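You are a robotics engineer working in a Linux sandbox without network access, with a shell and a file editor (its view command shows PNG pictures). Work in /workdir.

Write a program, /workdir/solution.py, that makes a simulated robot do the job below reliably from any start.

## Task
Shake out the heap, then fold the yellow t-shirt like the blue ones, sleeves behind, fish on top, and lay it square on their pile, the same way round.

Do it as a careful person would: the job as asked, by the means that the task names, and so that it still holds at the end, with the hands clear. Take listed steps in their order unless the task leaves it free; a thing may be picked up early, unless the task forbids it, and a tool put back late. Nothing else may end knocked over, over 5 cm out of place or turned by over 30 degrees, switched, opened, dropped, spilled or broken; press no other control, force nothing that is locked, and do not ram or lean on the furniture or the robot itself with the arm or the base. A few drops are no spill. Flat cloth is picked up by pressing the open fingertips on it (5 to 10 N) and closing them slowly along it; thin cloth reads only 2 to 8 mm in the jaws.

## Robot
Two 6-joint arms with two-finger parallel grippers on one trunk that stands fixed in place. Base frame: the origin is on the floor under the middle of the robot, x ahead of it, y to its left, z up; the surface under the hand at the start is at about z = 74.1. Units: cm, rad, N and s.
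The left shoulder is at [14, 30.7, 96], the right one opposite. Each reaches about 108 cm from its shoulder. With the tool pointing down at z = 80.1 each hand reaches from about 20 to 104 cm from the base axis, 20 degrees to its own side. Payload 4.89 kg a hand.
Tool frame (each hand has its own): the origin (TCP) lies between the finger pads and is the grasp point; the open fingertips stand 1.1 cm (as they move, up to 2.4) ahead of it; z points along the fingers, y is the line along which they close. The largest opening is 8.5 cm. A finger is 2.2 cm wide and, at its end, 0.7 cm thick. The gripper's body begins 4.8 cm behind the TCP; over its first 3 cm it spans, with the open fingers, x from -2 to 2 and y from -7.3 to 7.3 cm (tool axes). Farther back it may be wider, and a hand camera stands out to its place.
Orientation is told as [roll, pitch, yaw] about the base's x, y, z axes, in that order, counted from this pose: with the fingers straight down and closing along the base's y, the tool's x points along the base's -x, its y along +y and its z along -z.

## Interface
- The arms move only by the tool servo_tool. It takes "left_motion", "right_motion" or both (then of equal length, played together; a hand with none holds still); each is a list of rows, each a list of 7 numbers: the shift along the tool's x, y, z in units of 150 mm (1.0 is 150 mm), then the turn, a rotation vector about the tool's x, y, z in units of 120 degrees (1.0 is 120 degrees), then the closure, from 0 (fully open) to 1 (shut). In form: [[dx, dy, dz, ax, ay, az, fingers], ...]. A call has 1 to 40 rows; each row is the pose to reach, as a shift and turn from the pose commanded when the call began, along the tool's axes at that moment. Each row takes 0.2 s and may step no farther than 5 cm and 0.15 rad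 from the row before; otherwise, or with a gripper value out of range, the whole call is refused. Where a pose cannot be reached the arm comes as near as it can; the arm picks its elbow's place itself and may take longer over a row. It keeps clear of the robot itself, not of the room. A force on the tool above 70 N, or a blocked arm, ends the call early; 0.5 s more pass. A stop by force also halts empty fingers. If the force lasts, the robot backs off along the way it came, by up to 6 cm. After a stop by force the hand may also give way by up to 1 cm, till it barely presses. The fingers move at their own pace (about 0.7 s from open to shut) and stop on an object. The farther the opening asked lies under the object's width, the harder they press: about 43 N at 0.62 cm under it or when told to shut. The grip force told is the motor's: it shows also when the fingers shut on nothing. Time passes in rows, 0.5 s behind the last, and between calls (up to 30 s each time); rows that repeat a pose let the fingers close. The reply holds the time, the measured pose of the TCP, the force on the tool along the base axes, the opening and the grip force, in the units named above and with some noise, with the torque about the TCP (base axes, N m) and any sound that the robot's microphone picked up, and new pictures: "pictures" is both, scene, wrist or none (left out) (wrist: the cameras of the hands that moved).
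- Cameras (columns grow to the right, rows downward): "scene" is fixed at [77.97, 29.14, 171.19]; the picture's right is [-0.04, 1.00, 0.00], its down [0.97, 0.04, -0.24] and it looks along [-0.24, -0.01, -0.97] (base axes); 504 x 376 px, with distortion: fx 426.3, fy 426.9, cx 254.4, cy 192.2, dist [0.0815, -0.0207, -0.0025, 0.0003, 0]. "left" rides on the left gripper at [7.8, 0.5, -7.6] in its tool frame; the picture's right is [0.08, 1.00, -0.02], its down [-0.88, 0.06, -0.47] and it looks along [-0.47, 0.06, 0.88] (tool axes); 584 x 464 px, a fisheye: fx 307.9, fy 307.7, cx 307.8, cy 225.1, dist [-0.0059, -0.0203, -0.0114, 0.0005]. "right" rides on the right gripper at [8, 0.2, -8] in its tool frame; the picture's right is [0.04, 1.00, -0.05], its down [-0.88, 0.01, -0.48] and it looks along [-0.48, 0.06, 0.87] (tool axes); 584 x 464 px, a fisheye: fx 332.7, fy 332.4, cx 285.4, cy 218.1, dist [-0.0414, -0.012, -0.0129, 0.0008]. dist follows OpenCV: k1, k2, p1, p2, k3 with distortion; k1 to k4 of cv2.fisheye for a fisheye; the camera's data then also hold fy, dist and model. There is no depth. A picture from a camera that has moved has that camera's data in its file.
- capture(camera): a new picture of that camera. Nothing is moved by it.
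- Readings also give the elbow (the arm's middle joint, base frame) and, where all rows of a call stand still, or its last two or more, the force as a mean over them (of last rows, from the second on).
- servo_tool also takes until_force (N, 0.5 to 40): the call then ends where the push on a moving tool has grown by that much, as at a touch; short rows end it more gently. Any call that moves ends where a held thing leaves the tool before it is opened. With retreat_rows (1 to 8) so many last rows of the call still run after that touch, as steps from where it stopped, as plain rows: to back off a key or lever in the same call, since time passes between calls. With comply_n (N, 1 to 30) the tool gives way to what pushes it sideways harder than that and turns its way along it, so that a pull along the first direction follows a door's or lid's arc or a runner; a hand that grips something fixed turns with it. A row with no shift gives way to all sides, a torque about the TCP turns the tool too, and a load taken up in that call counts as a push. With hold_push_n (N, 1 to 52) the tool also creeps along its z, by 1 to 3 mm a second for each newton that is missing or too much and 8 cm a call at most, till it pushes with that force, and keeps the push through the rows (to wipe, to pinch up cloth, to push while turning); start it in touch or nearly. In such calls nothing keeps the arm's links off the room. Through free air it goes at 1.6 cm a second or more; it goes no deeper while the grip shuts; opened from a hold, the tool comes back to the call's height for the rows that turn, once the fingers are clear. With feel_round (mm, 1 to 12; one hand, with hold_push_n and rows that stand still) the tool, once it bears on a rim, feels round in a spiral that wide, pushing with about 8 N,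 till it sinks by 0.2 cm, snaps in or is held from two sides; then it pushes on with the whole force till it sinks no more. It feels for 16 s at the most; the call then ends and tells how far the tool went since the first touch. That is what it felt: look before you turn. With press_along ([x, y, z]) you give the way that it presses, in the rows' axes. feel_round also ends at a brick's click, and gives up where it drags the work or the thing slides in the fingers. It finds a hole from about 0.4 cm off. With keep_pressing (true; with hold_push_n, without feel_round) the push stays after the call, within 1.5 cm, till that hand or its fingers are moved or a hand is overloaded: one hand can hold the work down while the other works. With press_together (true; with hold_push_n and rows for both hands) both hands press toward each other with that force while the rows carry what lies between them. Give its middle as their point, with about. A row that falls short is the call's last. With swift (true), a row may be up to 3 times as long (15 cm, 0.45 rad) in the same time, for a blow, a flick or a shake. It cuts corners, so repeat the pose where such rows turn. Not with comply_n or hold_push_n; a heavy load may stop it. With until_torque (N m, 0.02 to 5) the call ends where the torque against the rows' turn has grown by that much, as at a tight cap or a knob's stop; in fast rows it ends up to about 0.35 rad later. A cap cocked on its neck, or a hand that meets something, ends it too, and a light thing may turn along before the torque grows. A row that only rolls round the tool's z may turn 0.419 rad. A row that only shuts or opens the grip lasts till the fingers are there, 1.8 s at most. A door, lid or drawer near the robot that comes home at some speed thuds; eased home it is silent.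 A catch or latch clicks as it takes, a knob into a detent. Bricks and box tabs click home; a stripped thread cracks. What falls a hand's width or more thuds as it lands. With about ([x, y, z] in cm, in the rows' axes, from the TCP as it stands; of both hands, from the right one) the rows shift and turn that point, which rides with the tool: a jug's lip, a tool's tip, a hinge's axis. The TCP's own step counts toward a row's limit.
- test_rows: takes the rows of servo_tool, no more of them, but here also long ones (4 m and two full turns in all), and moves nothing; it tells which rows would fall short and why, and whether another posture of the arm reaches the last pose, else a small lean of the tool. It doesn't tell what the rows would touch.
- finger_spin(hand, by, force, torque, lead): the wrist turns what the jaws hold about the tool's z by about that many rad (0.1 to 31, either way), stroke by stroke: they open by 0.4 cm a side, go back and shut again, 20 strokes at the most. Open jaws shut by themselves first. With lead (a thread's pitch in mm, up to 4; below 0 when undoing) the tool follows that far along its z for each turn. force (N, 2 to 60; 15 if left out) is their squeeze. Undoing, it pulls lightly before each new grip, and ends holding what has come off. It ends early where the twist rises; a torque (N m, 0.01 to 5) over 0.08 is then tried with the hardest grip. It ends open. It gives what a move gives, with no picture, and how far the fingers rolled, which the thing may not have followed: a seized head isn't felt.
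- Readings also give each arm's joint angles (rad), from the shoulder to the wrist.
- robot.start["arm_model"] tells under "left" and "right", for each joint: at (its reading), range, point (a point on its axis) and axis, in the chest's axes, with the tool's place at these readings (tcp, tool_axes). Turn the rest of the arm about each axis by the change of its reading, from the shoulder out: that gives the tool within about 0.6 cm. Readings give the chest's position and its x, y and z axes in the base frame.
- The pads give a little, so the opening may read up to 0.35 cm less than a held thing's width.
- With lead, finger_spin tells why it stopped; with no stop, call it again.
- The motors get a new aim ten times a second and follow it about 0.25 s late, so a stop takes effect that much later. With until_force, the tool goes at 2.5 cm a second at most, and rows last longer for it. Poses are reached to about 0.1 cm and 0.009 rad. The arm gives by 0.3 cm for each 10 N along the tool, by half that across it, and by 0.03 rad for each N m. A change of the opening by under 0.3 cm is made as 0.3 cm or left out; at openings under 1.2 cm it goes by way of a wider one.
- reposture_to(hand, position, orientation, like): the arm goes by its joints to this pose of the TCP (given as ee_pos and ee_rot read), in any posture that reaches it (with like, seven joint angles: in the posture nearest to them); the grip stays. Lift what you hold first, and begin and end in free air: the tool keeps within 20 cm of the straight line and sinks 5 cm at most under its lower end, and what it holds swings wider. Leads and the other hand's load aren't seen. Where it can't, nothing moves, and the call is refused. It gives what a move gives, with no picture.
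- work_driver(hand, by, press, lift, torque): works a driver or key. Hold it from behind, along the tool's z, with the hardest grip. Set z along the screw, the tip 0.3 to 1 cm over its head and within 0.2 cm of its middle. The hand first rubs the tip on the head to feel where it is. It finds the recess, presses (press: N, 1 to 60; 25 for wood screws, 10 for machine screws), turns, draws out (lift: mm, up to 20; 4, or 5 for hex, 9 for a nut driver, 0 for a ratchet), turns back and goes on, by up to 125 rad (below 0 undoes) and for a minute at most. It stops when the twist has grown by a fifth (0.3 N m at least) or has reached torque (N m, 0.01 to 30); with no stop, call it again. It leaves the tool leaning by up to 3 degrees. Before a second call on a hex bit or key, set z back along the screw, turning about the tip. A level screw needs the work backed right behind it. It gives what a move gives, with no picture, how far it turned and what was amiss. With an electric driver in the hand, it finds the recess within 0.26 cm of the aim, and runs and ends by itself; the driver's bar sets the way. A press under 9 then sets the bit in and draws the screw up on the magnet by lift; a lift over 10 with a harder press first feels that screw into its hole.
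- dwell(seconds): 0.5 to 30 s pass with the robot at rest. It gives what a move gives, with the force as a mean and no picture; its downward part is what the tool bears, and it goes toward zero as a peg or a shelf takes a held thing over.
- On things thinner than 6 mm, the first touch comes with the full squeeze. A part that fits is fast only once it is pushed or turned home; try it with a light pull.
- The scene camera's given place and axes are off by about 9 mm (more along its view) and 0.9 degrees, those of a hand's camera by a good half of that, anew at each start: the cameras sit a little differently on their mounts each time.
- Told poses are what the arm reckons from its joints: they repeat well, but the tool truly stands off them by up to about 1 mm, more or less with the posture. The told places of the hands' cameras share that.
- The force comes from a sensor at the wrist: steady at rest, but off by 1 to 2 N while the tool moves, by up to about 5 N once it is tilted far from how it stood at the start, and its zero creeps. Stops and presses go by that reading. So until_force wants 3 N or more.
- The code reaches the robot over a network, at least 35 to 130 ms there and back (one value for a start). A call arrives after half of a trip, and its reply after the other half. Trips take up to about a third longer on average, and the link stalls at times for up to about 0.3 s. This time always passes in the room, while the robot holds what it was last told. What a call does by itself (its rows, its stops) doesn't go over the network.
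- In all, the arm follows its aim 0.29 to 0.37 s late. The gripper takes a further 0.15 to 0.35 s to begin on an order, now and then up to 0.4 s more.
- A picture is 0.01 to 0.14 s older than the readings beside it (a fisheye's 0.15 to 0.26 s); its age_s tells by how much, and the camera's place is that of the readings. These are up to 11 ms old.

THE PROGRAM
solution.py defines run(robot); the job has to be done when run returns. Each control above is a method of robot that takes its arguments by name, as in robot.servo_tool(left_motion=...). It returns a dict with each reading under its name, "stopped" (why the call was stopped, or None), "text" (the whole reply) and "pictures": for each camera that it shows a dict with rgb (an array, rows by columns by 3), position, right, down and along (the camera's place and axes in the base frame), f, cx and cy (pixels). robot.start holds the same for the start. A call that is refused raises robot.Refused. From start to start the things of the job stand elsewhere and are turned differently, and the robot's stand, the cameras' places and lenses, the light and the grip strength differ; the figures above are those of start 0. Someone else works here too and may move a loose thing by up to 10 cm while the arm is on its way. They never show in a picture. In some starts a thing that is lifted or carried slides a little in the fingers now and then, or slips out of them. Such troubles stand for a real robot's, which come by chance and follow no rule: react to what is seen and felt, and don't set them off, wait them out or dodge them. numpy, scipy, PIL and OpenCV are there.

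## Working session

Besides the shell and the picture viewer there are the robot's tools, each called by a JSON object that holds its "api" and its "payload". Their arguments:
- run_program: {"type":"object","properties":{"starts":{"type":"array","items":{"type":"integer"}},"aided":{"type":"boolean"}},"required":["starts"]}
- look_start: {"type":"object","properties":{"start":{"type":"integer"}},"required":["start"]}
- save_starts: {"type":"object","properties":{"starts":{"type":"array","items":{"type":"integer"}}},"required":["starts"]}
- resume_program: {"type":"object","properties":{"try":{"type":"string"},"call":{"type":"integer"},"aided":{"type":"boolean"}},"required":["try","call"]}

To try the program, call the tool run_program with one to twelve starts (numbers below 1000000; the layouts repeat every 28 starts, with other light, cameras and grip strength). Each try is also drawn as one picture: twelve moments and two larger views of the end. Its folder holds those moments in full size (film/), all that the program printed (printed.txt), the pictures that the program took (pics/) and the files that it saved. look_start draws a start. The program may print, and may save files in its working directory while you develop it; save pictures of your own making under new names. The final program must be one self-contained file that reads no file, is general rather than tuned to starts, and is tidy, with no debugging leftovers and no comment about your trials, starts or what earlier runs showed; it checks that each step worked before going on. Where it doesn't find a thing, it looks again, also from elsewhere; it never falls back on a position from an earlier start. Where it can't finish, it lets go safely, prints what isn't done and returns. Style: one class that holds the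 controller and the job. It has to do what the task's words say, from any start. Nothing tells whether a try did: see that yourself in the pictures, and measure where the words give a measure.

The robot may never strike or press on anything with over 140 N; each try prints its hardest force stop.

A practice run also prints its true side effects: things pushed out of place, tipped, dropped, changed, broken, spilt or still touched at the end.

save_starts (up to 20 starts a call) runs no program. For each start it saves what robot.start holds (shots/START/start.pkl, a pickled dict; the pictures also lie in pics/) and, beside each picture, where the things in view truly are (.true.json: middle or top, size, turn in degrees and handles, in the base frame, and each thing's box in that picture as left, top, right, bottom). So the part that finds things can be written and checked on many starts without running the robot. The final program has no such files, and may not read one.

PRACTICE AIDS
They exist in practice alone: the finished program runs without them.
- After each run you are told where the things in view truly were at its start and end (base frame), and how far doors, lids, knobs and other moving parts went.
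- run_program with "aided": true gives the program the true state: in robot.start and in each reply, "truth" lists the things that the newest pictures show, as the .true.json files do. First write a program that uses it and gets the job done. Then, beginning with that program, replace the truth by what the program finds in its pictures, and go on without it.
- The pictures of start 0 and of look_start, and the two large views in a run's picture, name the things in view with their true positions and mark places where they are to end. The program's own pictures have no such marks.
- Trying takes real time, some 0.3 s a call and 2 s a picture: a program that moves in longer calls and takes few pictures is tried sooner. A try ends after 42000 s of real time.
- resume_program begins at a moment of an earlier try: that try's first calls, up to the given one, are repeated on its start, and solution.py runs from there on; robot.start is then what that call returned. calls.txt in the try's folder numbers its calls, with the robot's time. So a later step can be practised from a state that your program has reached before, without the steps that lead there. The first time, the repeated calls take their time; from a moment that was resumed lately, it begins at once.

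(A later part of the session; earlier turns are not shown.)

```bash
        """The points that stick out from the cloth's outline, the farthest first."""
        radius = np.linalg.norm(cloth["outline"] - cloth["centre"], axis=1)
        peaks = np.flatnonzero(radius == ndimage.maximum_filter1d(radius, 31, mode="wrap"))
        return cloth["outline"][peaks[np.argsort(-radius[peaks])]]

    def shake_out(self, cloth, spots):
        """Lifts the shirt, shakes it between two far corners and lays it down; tells where it then lies."""
        if not (self.take_heap(cloth) if cloth["area"] < 450 else self.take_edge(cloth, spots)):
            self.put_down()
            return cloth["centre"]
        span = self.hang_by_two_ends()
        return self.lay_away(span + 2.5) if span else self.put_down()
''')
s=open('/workdir/src/a_core.py').read()
s=s.replace('''CELL = 0.2''','''LOOKING_SWERVES = {LEFT: (-1.7, -1.25, -0.8), RIGHT: (0.5, 0.0, -0.5)}  # sides from which to see a hanging shirt
CELL = 0.2''')
open('/workdir/src/a_core.py','w').write(s)
EOF
cat > src/e_flat.py <<'EOF'

    # ---------------------------------------------------------------- laying flat

    def folding_place(self):
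        """The frame in which the open shirt lies clear of all else, collar toward the robot, in reach of both hands."""
        scale = self.pile["length"] / FOLDED_LENGTH
        outline = resampled(both_sides(HALF_SHIRT), 2.0)
        handled = {LEFT: [HEM_CORNER, -HEM_CORNER], RIGHT: [[-6.3, 2.5], [-6.3, 38.0], [-14.0, -4.0]]}
        obstacles = cKDTree(self.obstacles)
        found = []
        for angle in np.pi - np.arange(0.0, 0.56, 0.05):
            for depth in (4.0, 6.0, 8.0):
                for offset in self.pile_border() + np.arange(10.0, 30.0):
                    frame = np.array([*self.spot(0.0, offset), angle, scale])
                    frame[:2] += self.ahead * (depth - self.depth(placed(frame, outline)).min())
                    spots = placed(frame, outline)
                    room = min(self.off_pile(spots).min(), obstacles.query(spots)[0].min() - 4.0)
                    stretch = sum(max(0.0, np.linalg.norm(placed(frame, points) - self.base[hand], axis=1).max() - 90.0) ** 2
                                  for hand, points in handled.items())
                    found.append((stretch + 200 * max(0.0, 4.5 - room) + 3 * max(0.0, 8.0 - room) - 2 * depth, frame))
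        return min(found, key=lambda entry: entry[0])[1]

    def lay_by_shoulders(self, cloth, frame):
        """Takes both shoulders, shakes the shirt and lays it open at the folding place; tells where it then lies."""
        goal = self.folding_place()
        up = heading(frame[2])
        roots = {}
        for hand in HANDS:
            shoulder = np.array([self.hold * SIDE[hand], SHOULDER[1]])
            roots[hand] = placed(frame, shoulder + [0.0, self.edge(cloth, frame, shoulder, [0, 1]) - 2.6])
        grips = {hand: self.plan_grip(hand, roots[hand], -up, 4.0, bearing(SIDE[hand] * left_of(up)), play=1.4)
                 for hand in HANDS}
        self.note("grips", grips)
        if not self.pinch(grips):
            self.put_down()
            return cloth["centre"]
        half = (distance(roots[LEFT], roots[RIGHT]) + 1.2) / 2 / goal[3]

        def station(hand, y, height):
            yaw = np.clip(grips[hand]["yaw"] + wrapped(goal[2] - frame[2]), *YAW_RANGE[hand])
            pose = self.tips_over(placed(goal, [half * SIDE[hand], y]), height * goal[3], yaw)
            for _ in range(3):
                lean = self.within_reach(hand, pose)[0][4:6]
                pose = self.tips_over(placed(goal, [half * SIDE[hand], y]), height * goal[3], yaw, lean)
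            while not self.is_clear(pose):
                pose[2] += 0.3
            return pose

        first = -8.0
        while first < 6.0 and min(self.within_reach(hand, station(hand, first, 39.0))[1] for hand in HANDS) < -0.05:
            first += 1.0
        stations = [(first, 39.0), (first + 3.0, 35.0), *self.middle, (34.0, 3.5), (36.5, 1.0)]
        self.note("first", first, goal)
        if not (self.carry({hand: station(hand, 16.0, 47.0) for hand in HANDS}) and self.shake()
                and self.carry({hand: [station(hand, *place) for place in stations] for hand in HANDS})):
            return self.put_down()
        self.let_go({hand: heading(goal[2]) for hand in HANDS})
        return placed(goal, NAPE / 2)

    def flaw(self, cloth, frame):
        """By how much the worst corner of the open shirt is turned in or out of place."""
        corners = np.array([SLEEVE_TIP, HEM_CORNER])
        return cKDTree(cloth["outline"]).query(placed(frame, [*corners, *corners * [-1, 1]]))[0].max()

    def spread_out(self, near):
        """Shakes the shirt out until it lies open and face down at the folding place; gives it and its frame."""
        lays = 0
        for attempt in range(14):
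            cloth = self.find_cloth(near)
            pile = self.pile_in(cloth["picture"], self.pile["centre"], 30.0, self.pile["height"])
            if pile and pile["width"] > self.pile["width"] - 1 and distance(pile["fish"], self.pile["fish"]) > 3.0:
                self.locate_pile()
            body, body_misfit = self.find_body(cloth)
            top, top_misfit = self.find_top(cloth)
            frame = body if body_misfit < 1.1 else top if top_misfit < 0.85 else None
            self.note("LOOK", attempt, lays, "body", round(body_misfit, 2), "top", round(top_misfit, 2), "flaw", round(self.flaw(cloth, body), 1), "area", round(cloth["area"]), "fish", self.shows_fish(cloth))
            if frame is None or lays == 3 or heading(frame[2]) @ self.ahead > 0:
                near, lays = self.shake_out(cloth, np.roll(self.corners(cloth)[:3], attempt, axis=0)), 0
            elif self.shows_fish(cloth):
                # Held by its other side, the shirt comes to lie on its other face.
                sleeve = (SHOULDER + SLEEVE_TIP) / 2
                near, lays = self.shake_out(cloth, placed(frame, np.array([sleeve, SHOULDER]) * [-1, 1])), 0
            elif lays and body_misfit < 0.65 + 0.15 * lays and self.flaw(cloth, body) < 2.0 + 2.0 * lays:
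                return cloth, body
            else:
                near, lays = self.lay_by_shoulders(cloth, frame), lays + 1
        raise RuntimeError("the yellow t-shirt could not be laid open")
EOF
cat > src/f_fold.py <<'EOF'

    # ---------------------------------------------------------------- folding and stacking

    def turn_in(self, cloth, frame, side, y, crease, hold, height):
        """The left hand takes the shirt's side edge at y, hold deep, and turns it over the crease onto the back."""
        width = self.edge(cloth, frame, [0.0, y], [side, 0])
        inward = side * left_of(heading(frame[2]))
        grip = self.plan_grip(LEFT, placed(frame, [side * (width - hold), y]), inward, hold + 1.2, play=0.6)
        if not self.pinch({LEFT: grip}):
            return False
        radius = max(width - hold - crease, 1.0)
        way = [self.tips_over(placed(frame, [side * (crease + radius * np.cos(angle)), y]),
                              height + (1.2 + 0.28 * radius) * np.sin(angle), grip["yaw"],
                              grip["lean"] - 0.16 * angle * inward) for angle in (0.8, 1.4, 2.0, 2.6, np.pi)]
        if not self.carry({LEFT: way}):
            return False
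        self.let_go({LEFT: inward}, gap=2.5, stroke=3.5)
        return True

    def fold_sides(self, cloth, frame):
        """Folds both sides with their sleeves onto the back. Gives the shirt as it then lies, or None."""
        half = self.pile["width"] / 2 / frame[3]
        for side, height in ((-1, 1.3), (1, 1.8)):
            for y, crease, hold, drop in ((3.0, half - 1.0, 2.0, 1.2), (29.0, half - 0.6, 2.8, height)):
                for attempt in range(3):
                    if self.edge(cloth, frame, [0.0, y], [side, 0]) < half + 2.2:
                        break
                    if attempt == 2:
                        return None
                    if not self.turn_in(cloth, frame, side, y, crease, hold, drop):
                        self.put_down()
                    cloth = self.find_cloth(placed(frame, NAPE / 2))
                    self.note("EDGES", [[round(float(self.edge(cloth, frame, [0, y], [s, 0])), 1) for y in range(2, 40, 5)] for s in (-1, 1)])
        widths = [self.edge(cloth, frame, [0.0, y], [side, 0]) for side in (-1, 1) for y in range(5, 38, 4)]
        return cloth if np.abs(np.subtract(widths, half)).max() < 2.6 else None

    def pair_grips(self, roots, inward, gaps, thickness):
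        """Pinches for both hands side by side, leaning away from each other."""
        across = unit(roots[LEFT] - roots[RIGHT])
        return {hand: self.plan_grip(hand, roots[hand], inward, gaps[hand], bearing(-SIDE[hand] * across), thickness,
                                     SPLAY, 0.4) for hand in HANDS}

    def fold_hem(self, cloth, frame):
        """Takes the hem by its corners and folds it up to the shoulders; tells whether the hands did so."""
        up = heading(frame[2])
        roots = {}
        for hand in HANDS:
            x = SIDE[hand] * max(self.edge(cloth, frame, [0.0, 4.0], [SIDE[hand], 0]) - 2.4, 6.4)
            roots[hand] = np.array([x, 2.8 - self.edge(cloth, frame, [x, 0.0], [0, -1])])
        grips = self.pair_grips({hand: placed(frame, roots[hand]) for hand in HANDS}, up, dict.fromkeys(HANDS, 4.0), 0.5)
        self.note("grips", roots, grips)
        if not self.pinch(grips):
            return False
        half = min((roots[LEFT][0] - roots[RIGHT][0]) / 2 + 0.2, 7.2)
        ways = {}
        for hand, grip in grips.items():
            goal = np.array([SIDE[hand] * half, SHOULDER[1] - 2.8])
            ways[hand] = [self.tips_over(placed(frame, roots[hand] + share * (goal - roots[hand])), height, grip["yaw"],
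                                         grip["lean"] - 0.45 * share * up)
                          for share, height in ((0.12, 6.0), (0.35, 10.0), (0.6, 10.0), (0.85, 6.5), (1.0, 2.6))]
        if not self.carry(ways):
            return False
        self.let_go(dict.fromkeys(HANDS, up), gap=2.5, stroke=3.5)
        return True

    def packet_of(self, cloth, up):
        """The folded shirt's middle, the way to its collar, its width and its length."""
        def box(angle):
            axes = np.array([left_of(heading(angle)), heading(angle)])
            return (*np.percentile(cloth["spots"] @ axes.T, [4, 96], axis=0), axes)

        low, high, axes = min((box(bearing(up) + turn) for turn in np.arange(-0.4, 0.41, 0.01)),
                              key=lambda entry: np.prod(entry[1] - entry[0]))
        low, high = low - (high - low) * 0.043, high + (high - low) * 0.043
        high[1] = np.percentile(cloth["spots"] @ axes[1], 99.8)
        return dict(centre=(low + high) / 2 @ axes, along=axes[1], width=high[0] - low[0], length=high[1] - low[1])

    def is_folded(self, packet):
        return max(abs(packet[size] - self.pile[size]) for size in ("width", "length")) < 3.5

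    def lay_on_pile(self, packet):
        """Takes the folded shirt by its shoulders, all layers together, and lays it on the pile with its face up."""
        up, length, hold = packet["along"], packet["length"], 5.8
        across = left_of(up) * np.sign(left_of(up) @ self.side)
        half = max(packet["width"] / 2 - 2.7, 6.6)
        roots = {hand: packet["centre"] + (length / 2 - hold) * up + SIDE[hand] * half * across for hand in HANDS}
        grips = self.pair_grips(roots, -up, dict.fromkeys(HANDS, hold + 0.8), 0.9)
        self.note("grips", grips)
        if not self.pinch(grips):
            return False
        hang, along = length - hold, self.pile["along"]
        turn = wrapped(bearing(left_of(along)) - bearing(across))
        ways = {}
        for hand, grip in grips.items():
            goal = self.pile["centre"] + (length / 2 - hold + 0.7) * along + SIDE[hand] * half * left_of(along)
            ways[hand] = [self.tips_over(roots[hand] - back * hang * up, grip["ground"] + height, grip["yaw"], grip["lean"])
                          for back, height in ((0.1, 8.0), (0.4, hang - 1.0), (0.7, hang + 8.0))]
            ways[hand] += [self.tips_over(goal - back * hang * along, self.pile["height"] + height, grip["yaw"] + turn,
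                                          -SPLAY * SIDE[hand] * left_of(along))
                           for back, height in ((1.15, hang + 5.0), (1.15, hang + 4.0), (1.15, hang + 3.0),
                                                (1.12, hang), (0.77, 0.82 * hang), (0.35, 0.5 * hang), (0.0, 2.0))]
        if not self.carry(ways):
            return False
        self.let_go(dict.fromkeys(HANDS, along), gap=3.5, stroke=5.5)
        return True

    def stacking_error(self, cloth, packet):
        """How far the worst corner of the folded shirt lies from the pile's, across or along."""
        def corners(box):
            return box["centre"] + np.array([[1, 1], [1, -1], [-1, 1], [-1, -1]]) / 2 @ [
                box["width"] * left_of(box["along"]), box["length"] * box["along"]]

        return np.abs(self.on_pile(corners(packet)) - self.on_pile(corners(self.pile))).max()

    def fold_and_stack(self, cloth, frame):
        """Tells whether the open shirt has come to lie folded and square on the pile."""
        cloth = self.fold_sides(cloth, frame)
        if not cloth or not self.fold_hem(cloth, frame):
            return False
        self.move({RIGHT: self.rest_pose()})
        self.locate_pile()
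        packet = self.packet_of(self.find_cloth(placed(frame, 0.75 * NAPE), 1.2), heading(frame[2]))
        self.note("PACKET", packet)
        for allowed in (1.8, 2.1, 2.4):
            if not self.is_folded(packet) or not self.lay_on_pile(packet):
                return False
            cloth = self.find_cloth(self.pile["centre"], self.pile["height"] + 1.2)
            packet = self.packet_of(cloth, self.pile["along"])
            self.note("STACKED", packet, self.stacking_error(cloth, packet), self.robot.truth)
            if not self.shows_fish(cloth):
                return False
            if self.stacking_error(cloth, packet) < allowed:
                return True
        return False

    def run(self):
        try:
            self.survey()
            near = self.spot(28.0, self.pile_border() + 20.0)
            for _ in range(3):
                if self.fold_and_stack(*self.spread_out(near)):
                    print("The yellow t-shirt lies folded on the pile.")
                    return
                near = self.put_down()
            print("Not done: the yellow t-shirt does not lie neatly folded on the pile.")
        except (RuntimeError, self.robot.Refused) as trouble:
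            if self.pile:
                self.put_down()
            print(f"Not done: the yellow t-shirt is not folded and stacked, as {trouble}.")
EOF
cat > src/z_run.py <<'EOF'


def run(robot):
    ShirtFolder(robot).run()
EOF
cat > dev/x3.py <<'EOF'
class Dev(ShirtFolder):
    def __init__(s,r):
        super().__init__(r); k=int(abs(r.start['pictures']['left']['f'])*1000)
        s.hold=(14.0,15.8)[k%2]; s.middle=([(20.0,25.0),(21.5,16.5)],[])[k//2%2]
    def dev(s):
        s.note('VARIANT',s.hold,s.middle); s.run()
EOF
dev/mk.sh dev/x3.py && python3 dev/t5.py 'runs/008*' | sed 's/np.float64//g'
```

```text
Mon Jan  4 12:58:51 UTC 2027
008_start0 49 top 1.11 19.6 0.99 body 2.51 13.7 0.98 area 731
008_start10 49 top 0.59 0.4 1.0 body 3.0 37.6 0.99 area 871
008_start10 57 top 0.58 0.3 1.0 body 0.42 0.4 0.98 area 1298
008_start12 49 top 0.43 1.9 0.99 body 3.0 39.5 0.98 area 865
008_start12 57 top 0.67 3.1 0.99 body 0.75 1.5 0.98 area 1321
008_start15 49 top 0.38 0.9 1.01 body 3.0 39.4 1.01 area 890
008_start15 57 top 0.68 3.2 1.0 body 0.41 0.4 1.0 area 1345
008_start18 49 top 1.34 19.5 1.02 body 3.0 41.4 1.01 area 547
008_start18 51 top 1.32 7.9 1.01 body 3.0 41.1 1.02 area 538
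008_start18 59 top 0.98 5.2 1.02 body 3.0 19.6 1.05 area 950
008_start2 49 top 0.35 1.3 1.02 body 3.0 40.2 1.02 area 971
008_start2 57 top 0.54 0.3 1.01 body 0.34 0.6 1.0 area 1362
008_start21 49 top 1.19 1.4 1.0 body 3.0 27.7 1.01 area 525
008_start21 51 top 1.19 1.3 1.0 body 3.0 28.4 1.01 area 522
008_start3 49 top 0.25 0.8 1.01 body 1.95 19.5 0.99 area 1070
008_start3 57 top 1.05 16.1 0.99 body 3.0 32.0 0.99 area 421
008_start3 59 top 1.05 7.0 1.0 body 3.0 34.0 0.99 area 433
008_start4 25 top 1.61 22.5 0.99 body 3.0 39.3 0.99 area 266
008_start4 51 top 0.37 1.8 0.99 body 1.97 18.0 0.98 area 1113
008_start4 59 top 0.91 0.7 0.99 body 0.86 0.7 0.98 area 1224
008_start6 49 top 1.26 26.9 1.0 body 2.55 5.6 0.99 area 729
008_start8 49 top 0.43 1.3 1.0 body 3.0 40.1 0.99 area 896
008_start8 57 top 0.38 1.4 0.99 body 0.62 1.0 0.99 area 1329
```

```bash
cd /workdir && ls && wc -l src/*.py dev/*.py && cat src/a_core.py
```

```text
__pycache__
dev
pics
runs
shots
solution.py
src
start0
v
   282 src/a_core.py
   155 src/b_survey.py
   182 src/c_pinch.py
   185 src/d_air.py
    87 src/e_flat.py
   149 src/f_fold.py
     4 src/z_run.py
   101 dev/base.py
    35 dev/cam.py
    13 dev/e1.py
    23 dev/e2.py
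    43 dev/e3.py
    15 dev/e4.py
    43 dev/fake.py
    12 dev/fin.py
    38 dev/harness.py
    20 dev/lay.py
    25 dev/m.py
    13 dev/o2.py
    33 dev/off.py
    15 dev/ov.py
    14 dev/reach.py
    13 dev/show.py
    11 dev/t1.py
    12 dev/t2.py
    14 dev/t3.py
    20 dev/t4.py
    20 dev/t5.py
     7 dev/t6.py
    16 dev/t7.py
     9 dev/t8.py
    18 dev/t9.py
     1 dev/x0.py
    47 dev/x1.py
    61 dev/x2.py
     6 dev/x3.py
  1742 total
"""Shakes out the yellow t-shirt, folds it like the blue ones and lays it on their pile.

Lengths are in cm and angles in rad, in the base frame. A hand's pose is the vector
[x, y, z, yaw, lean_x, lean_y, closure]: the fingers point down, turned by yaw, and are then tipped
toward the lean vector by its length.
"""
import cv2
import numpy as np
from scipy import ndimage, optimize
from scipy.spatial import cKDTree
from scipy.spatial.transform import Rotation

LEFT, RIGHT = HANDS = ("left", "right")
SIDE = {LEFT: 1, RIGHT: -1}
UP = np.array([0.0, 0.0, 1.0])
FINGERS_DOWN = np.diag([-1.0, 1.0, -1.0])
FULL_GAP = 8.5
YAW_RANGE = {LEFT: (-2.3, 2.3), RIGHT: (-1.6, 2.9)}
LOOKING_SWERVES = {LEFT: (-1.7, -1.25, -0.8), RIGHT: (0.5, 0.0, -0.5)}  # sides from which to see a hanging shirt
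CELL = 0.2  # side of a cell of the maps of the table
LOFT = 0.75  # how far a folded shirt's highest part stands over its print

# One half of a t-shirt's outline, from the nape to the hem: across from its middle, and up from its hem.
# It is that of a shirt that folds to FOLDED_LENGTH, and is scaled to what is seen.
NAPE, COLLAR, SHOULDER, SLEEVE_TIP, CUFF, ARMPIT, HEM_CORNER, HEM = HALF_SHIRT = np.array(
    [[0.0, 41.3], [5.4, 42.5], [13.8, 39.0], [23.8, 32.0], [19.1, 24.8], [15.5, 25.4], [15.7, 0.0], [0.0, 0.0]])
FOLDED_LENGTH = 22.2


def unit(vector):
    return np.asarray(vector, float) / (np.linalg.norm(vector) + 1e-12)


def heading(angle):
    return np.array([np.cos(angle), np.sin(angle)])


def bearing(vector):
    return float(np.arctan2(vector[1], vector[0]))


def left_of(vector):
    return np.array([-vector[1], vector[0]])


def wrapped(angle, period=2 * np.pi):
    return (angle + period / 2) % period - period / 2


def distance(a, b):
    return float(np.linalg.norm(np.subtract(a, b)))


def resampled(line, step):
    run = np.concatenate([[0], np.cumsum(np.linalg.norm(np.diff(line, axis=0), axis=1))])
    return np.stack([np.interp(np.arange(0, run[-1], step), run, column) for column in np.transpose(line)], 1)


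def both_sides(half):
    return np.vstack([half[:0:-1] * [-1, 1], half])


def placed(frame, points):
    """Where points of the shirt lie, given its frame [x and y of the hem's middle, bearing of the collar, scale]."""
    up = heading(frame[2])
    return frame[:2] + frame[3] * np.asarray(points) @ [-left_of(up), up]


def unplaced(frame, spots):
    up = heading(frame[2])
    return (spots - frame[:2]) @ np.transpose([-left_of(up), up]) / frame[3]


class ShirtFolder:
    def __init__(self, robot):
        self.robot = robot
        self.reading = robot.start
        self.closure = {hand: 0.0 for hand in HANDS}
        chest = np.array(robot.start["chest position"], float)
        self.base = {hand: chest + robot.start["arm_model"][hand]["point"][0] for hand in HANDS}
        self.table = chest[2] - 22.0  # a working height to look at, until the top has been touched
        self.white = {}
        self.mount_error = np.zeros(6)
        self.origin = self.ahead = self.side = None
        self.pile = None
        self.obstacles = np.zeros((0, 2))

    # ---------------------------------------------------------------- moving

    @staticmethod
    def axes(pose):
        tipped = Rotation.from_rotvec(pose[..., [5, 4, 3]] * [1, -1, 0]) * Rotation.from_rotvec(UP * pose[..., 3:4])
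        return tipped.as_matrix() @ FINGERS_DOWN

    @staticmethod
    def fingertips(gap):
        """How far the fingertips stand ahead of the TCP at this opening."""
        link = 5.715
        return 2.4 - link * (1 - np.sqrt(1 - (gap / (2 * link) - 0.103) ** 2))

    def pose(self, hand):
        axes = Rotation.from_euler("xyz", self.reading[hand + "_ee_rot"]).as_matrix() @ FINGERS_DOWN
        lean = unit(axes[:2, 2]) * np.arccos(np.clip(-axes[2, 2], -1, 1))
        upright = Rotation.from_rotvec([-lean[1], lean[0], 0.0]).as_matrix() @ axes
        middle = np.mean(YAW_RANGE[hand])
        yaw = middle + wrapped(bearing(-upright[:, 0]) - middle)
        return np.array([*self.reading[hand + "_ee_pos"], yaw, *lean, self.closure[hand]])

    def over(self, spot, height, yaw=0.0, lean=(0.0, 0.0), closure=0.0):
        """The pose at this height over a spot of the table."""
        return np.array([spot[0], spot[1], self.table + height, yaw, lean[0], lean[1], closure])

    def tips_over(self, spot, height, yaw, lean=(0.0, 0.0), gap=0.0):
        """The pose that has the middle of the fingertips at this height over a spot of the table."""
        pose = self.over(spot, height, yaw, lean, 1 - gap / FULL_GAP)
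        pose[:3] -= self.fingertips(gap) * self.axes(pose)[:, 2]
        return pose

    @staticmethod
    def moved(pose, by=(0.0, 0.0), rise=0.0, closure=None):
        pose = pose + [by[0], by[1], rise, 0, 0, 0, 0]
        if closure is not None:
            pose[6] = closure
        return pose

    def gap(self, hand):
        return self.reading[hand + "_finger_gap"]

    def holds(self, hand):
        return self.closure[hand] == 1 and self.gap(hand) > 0.05

    def outward(self, hand, spot):
        return unit(np.asarray(spot)[:2] - self.base[hand][:2])

    def spare_reach(self, hand, place, leans):
        """How much farther the arm could stretch with its TCP at this place, for each of the leans."""
        tilt = np.linalg.norm(leans, axis=1, keepdims=True) + 1e-9
        fingers = np.hstack([leans * np.sin(tilt) / tilt, -np.cos(tilt)])
        wrist = place - 24.2 * fingers - self.base[hand]
        offset = 13.4 if hand == LEFT else -13.4
        radius = np.maximum(np.hypot(wrist[:, 0], wrist[:, 1]), 14.0)
        pan = np.arctan2(wrist[:, 1], wrist[:, 0]) + np.arcsin(offset / radius)
        normal = np.stack([-np.sin(pan), np.cos(pan), 0 * pan], 1)
        link = np.cross(fingers, normal)
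        link *= 10.0 / np.linalg.norm(link, axis=1, keepdims=True)
        return 80.8 - np.linalg.norm(wrist - link + offset * normal, axis=1)

    def within_reach(self, hand, pose, toward=None, most=1.3):
        """The pose with the least further lean that reaches it, and the reach that is then to spare."""
        toward = self.outward(hand, pose) if toward is None else toward
        leans = pose[4:6] + np.arange(0, most + 0.005, 0.01)[:, None] * toward
        spare = self.spare_reach(hand, pose[:3], leans)
        best = int(np.argmax(np.minimum(spare, 0)))
        return np.array([*pose[:4], *leans[best], pose[6]]), spare[best]

    def path(self, ways, pace, turn):
        """Rows of poses through the waypoints, in step for all hands that move."""
        rows = {hand: [] for hand in ways}
        last = {hand: self.pose(hand) for hand in ways}
        shares = np.linspace(0, 1, 25)
        count = len(next(iter(ways.values())))
        for leg, step in enumerate(np.broadcast_to(pace, count)):
            lines, cost = {}, np.full(len(shares) - 1, 1e-6)
            for hand in ways:
                goal = ways[hand][leg]
                lines[hand] = np.array([self.within_reach(hand, last[hand] + share * (goal - last[hand]))[0]
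                                        for share in shares])
                change = np.diff(lines[hand], axis=0)
                turns = Rotation.from_matrix(self.axes(lines[hand]))
                turning = (turns[:-1].inv() * turns[1:]).magnitude()
                cost = np.max([cost, np.linalg.norm(change[:, :3], axis=1) / step, turning / turn], axis=0)
                last[hand] = goal
            total = np.concatenate([[0], np.cumsum(cost)])
            marks = np.linspace(0, total[-1], int(np.ceil(total[-1])) + 1)[1:]
            for hand, line in lines.items():
                rows[hand] += list(np.stack([np.interp(marks, total, column) for column in line.T], 1))
        return rows

    def move(self, ways, pace=4.6, swift=False, **options):
        """Takes the hands through their waypoints; tells whether they got to the end."""
        ways = {hand: np.atleast_2d(way) for hand, way in ways.items()}
        rows = self.path(ways, pace, 0.4 if swift else 0.135)
        for first in range(0, len(next(iter(rows.values()))), 40):
            motions = {}
            for hand, poses in rows.items():
                start = self.pose(hand)
                into_tool = self.axes(start).T
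                motions[hand + "_motion"] = [
                    [*(into_tool @ (pose[:3] - start[:3]) / 15).tolist(),
                     *(Rotation.from_matrix(into_tool @ self.axes(pose)).as_rotvec(degrees=True) / 120).tolist(),
                     float(np.clip(round(pose[6], 4), 0, 1))]
                    for pose in poses[first:first + 40]]
                self.closure[hand] = motions[hand + "_motion"][-1][6]
            self.reading = self.robot.servo_tool(**motions, **options, **({"swift": True} if swift else {}))
            if self.reading["stopped"] or any(distance(self.pose(hand)[:3], poses[first:first + 40][-1][:3]) > 1.5
                                              for hand, poses in rows.items()):
                return False
        return True

    def set_jaws(self, hand, closure):
        self.closure[hand] = closure
        self.reading = self.robot.servo_tool(**{hand + "_motion": [[0.0] * 6 + [closure]]})

    # ---------------------------------------------------------------- seeing

    def picture(self, hand):
        """A picture of a hand's camera, with the tool's axes at that moment."""
        reply = self.robot.capture(camera=hand)
        return dict(reply["pictures"][hand], hand=hand, tool=self.axes(self.pose(hand)))

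    def project(self, picture, points, mount_error=None):
        """Column and row at which a hand's fisheye shows the points, and whether it shows them."""
        if mount_error is None:
            mount_error = self.mount_error * (picture["hand"] == LEFT)
        twist = Rotation.from_rotvec(picture["tool"] @ mount_error[3:]).as_matrix()
        camera = twist @ np.stack([picture["right"], picture["down"], picture["along"]], 1)
        local = (points - picture["position"] - picture["tool"] @ mount_error[:3]) @ camera
        radius = np.hypot(local[..., 0], local[..., 1]) + 1e-9
        angle = np.arctan2(radius, local[..., 2])
        scale = angle * np.polyval([*picture["dist"][::-1], 1.0], angle * angle) / radius
        column = picture["cx"] + picture["f"] * scale * local[..., 0]
        row = picture["cy"] + picture["fy"] * scale * local[..., 1]
        rows, columns = picture["rgb"].shape[:2]
        return column, row, (angle < 1.0) & (column >= 0) & (column <= columns - 1) & (row >= 0) & (row <= rows - 1)

    def tints(self, picture):
        """Per pixel: red over green, green over blue and brightness, as logarithms against the table's colour."""
        levels = np.log((cv2.GaussianBlur(picture["rgb"].astype(np.float32), (0, 0), 0.7)
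                         / self.white[picture["hand"]] + 0.03).astype(np.float32))
        return np.dstack([levels[..., 0] - levels[..., 1], levels[..., 1] - levels[..., 2], levels[..., 1]])

    @staticmethod
    def is_yellow(tints):
        return (tints[..., 1] > 0.36) & (tints[..., 1] > 1.5 * tints[..., 0]) & (tints[..., 0] > -0.1)

    @staticmethod
    def is_red(tints):
        return (tints[..., 0] > 0.4) & (tints[..., 0] - tints[..., 1] > 0.3)

    @staticmethod
    def is_blue(tints):
        return tints[..., 0] + tints[..., 1] < -0.24

    @staticmethod
    def largest(mask):
        labels, count = ndimage.label(mask)
        return labels == 1 + np.argmax(np.bincount(labels.ravel())[1:]) if count else mask

    def top_view(self, picture, middle, half, height, cell=CELL):
        """The picture's tints on a level plane: the cells' places, their tints, and which cells are in view."""
        steps = np.arange(-half, half, cell)
        spots = np.stack(np.meshgrid(middle[0] + steps, middle[1] + steps, indexing="ij"), -1)
        column, row, seen = self.project(picture, np.dstack([spots, np.full(spots.shape[:2], self.table + height)]))
        tints = cv2.remap(self.tints(picture), column.astype(np.float32), row.astype(np.float32), cv2.INTER_LINEAR)
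        return spots, tints * seen[..., None], seen

    def spot(self, depth, offset):
        """The spot that lies so deep behind the table's near edge and so far left of the right arm's foot."""
        return self.origin + depth * self.ahead + offset * self.side

    def depth(self, spots):
        return (spots - self.origin) @ self.ahead

    def offset(self, spots):
        return (spots - self.origin) @ self.side

    def viewpoint(self, hand, spot, height, yaw=0.0):
        """A pose from which the hand's camera sees the spot from above, clear of the fingers."""
        pose = self.over(spot + 3 * heading(yaw), height, yaw, -0.2 * heading(yaw))
        while self.within_reach(hand, pose, most=0.15)[1] < 0:
            pose = self.moved(pose, -self.outward(hand, pose), -0.3)
        return pose

    def rest_pose(self):
        """Where the right hand waits, out of the left one's way."""
        return self.over(self.base[RIGHT][:2] + [42.0, -8.0], 32.0, 0.4)

    def look_from(self, hand, pose, **others):
        ways = {name: [goal] * 3 for name, goal in {hand: pose, **others}.items()}
        self.move(ways)
        return self.picture(hand)
```

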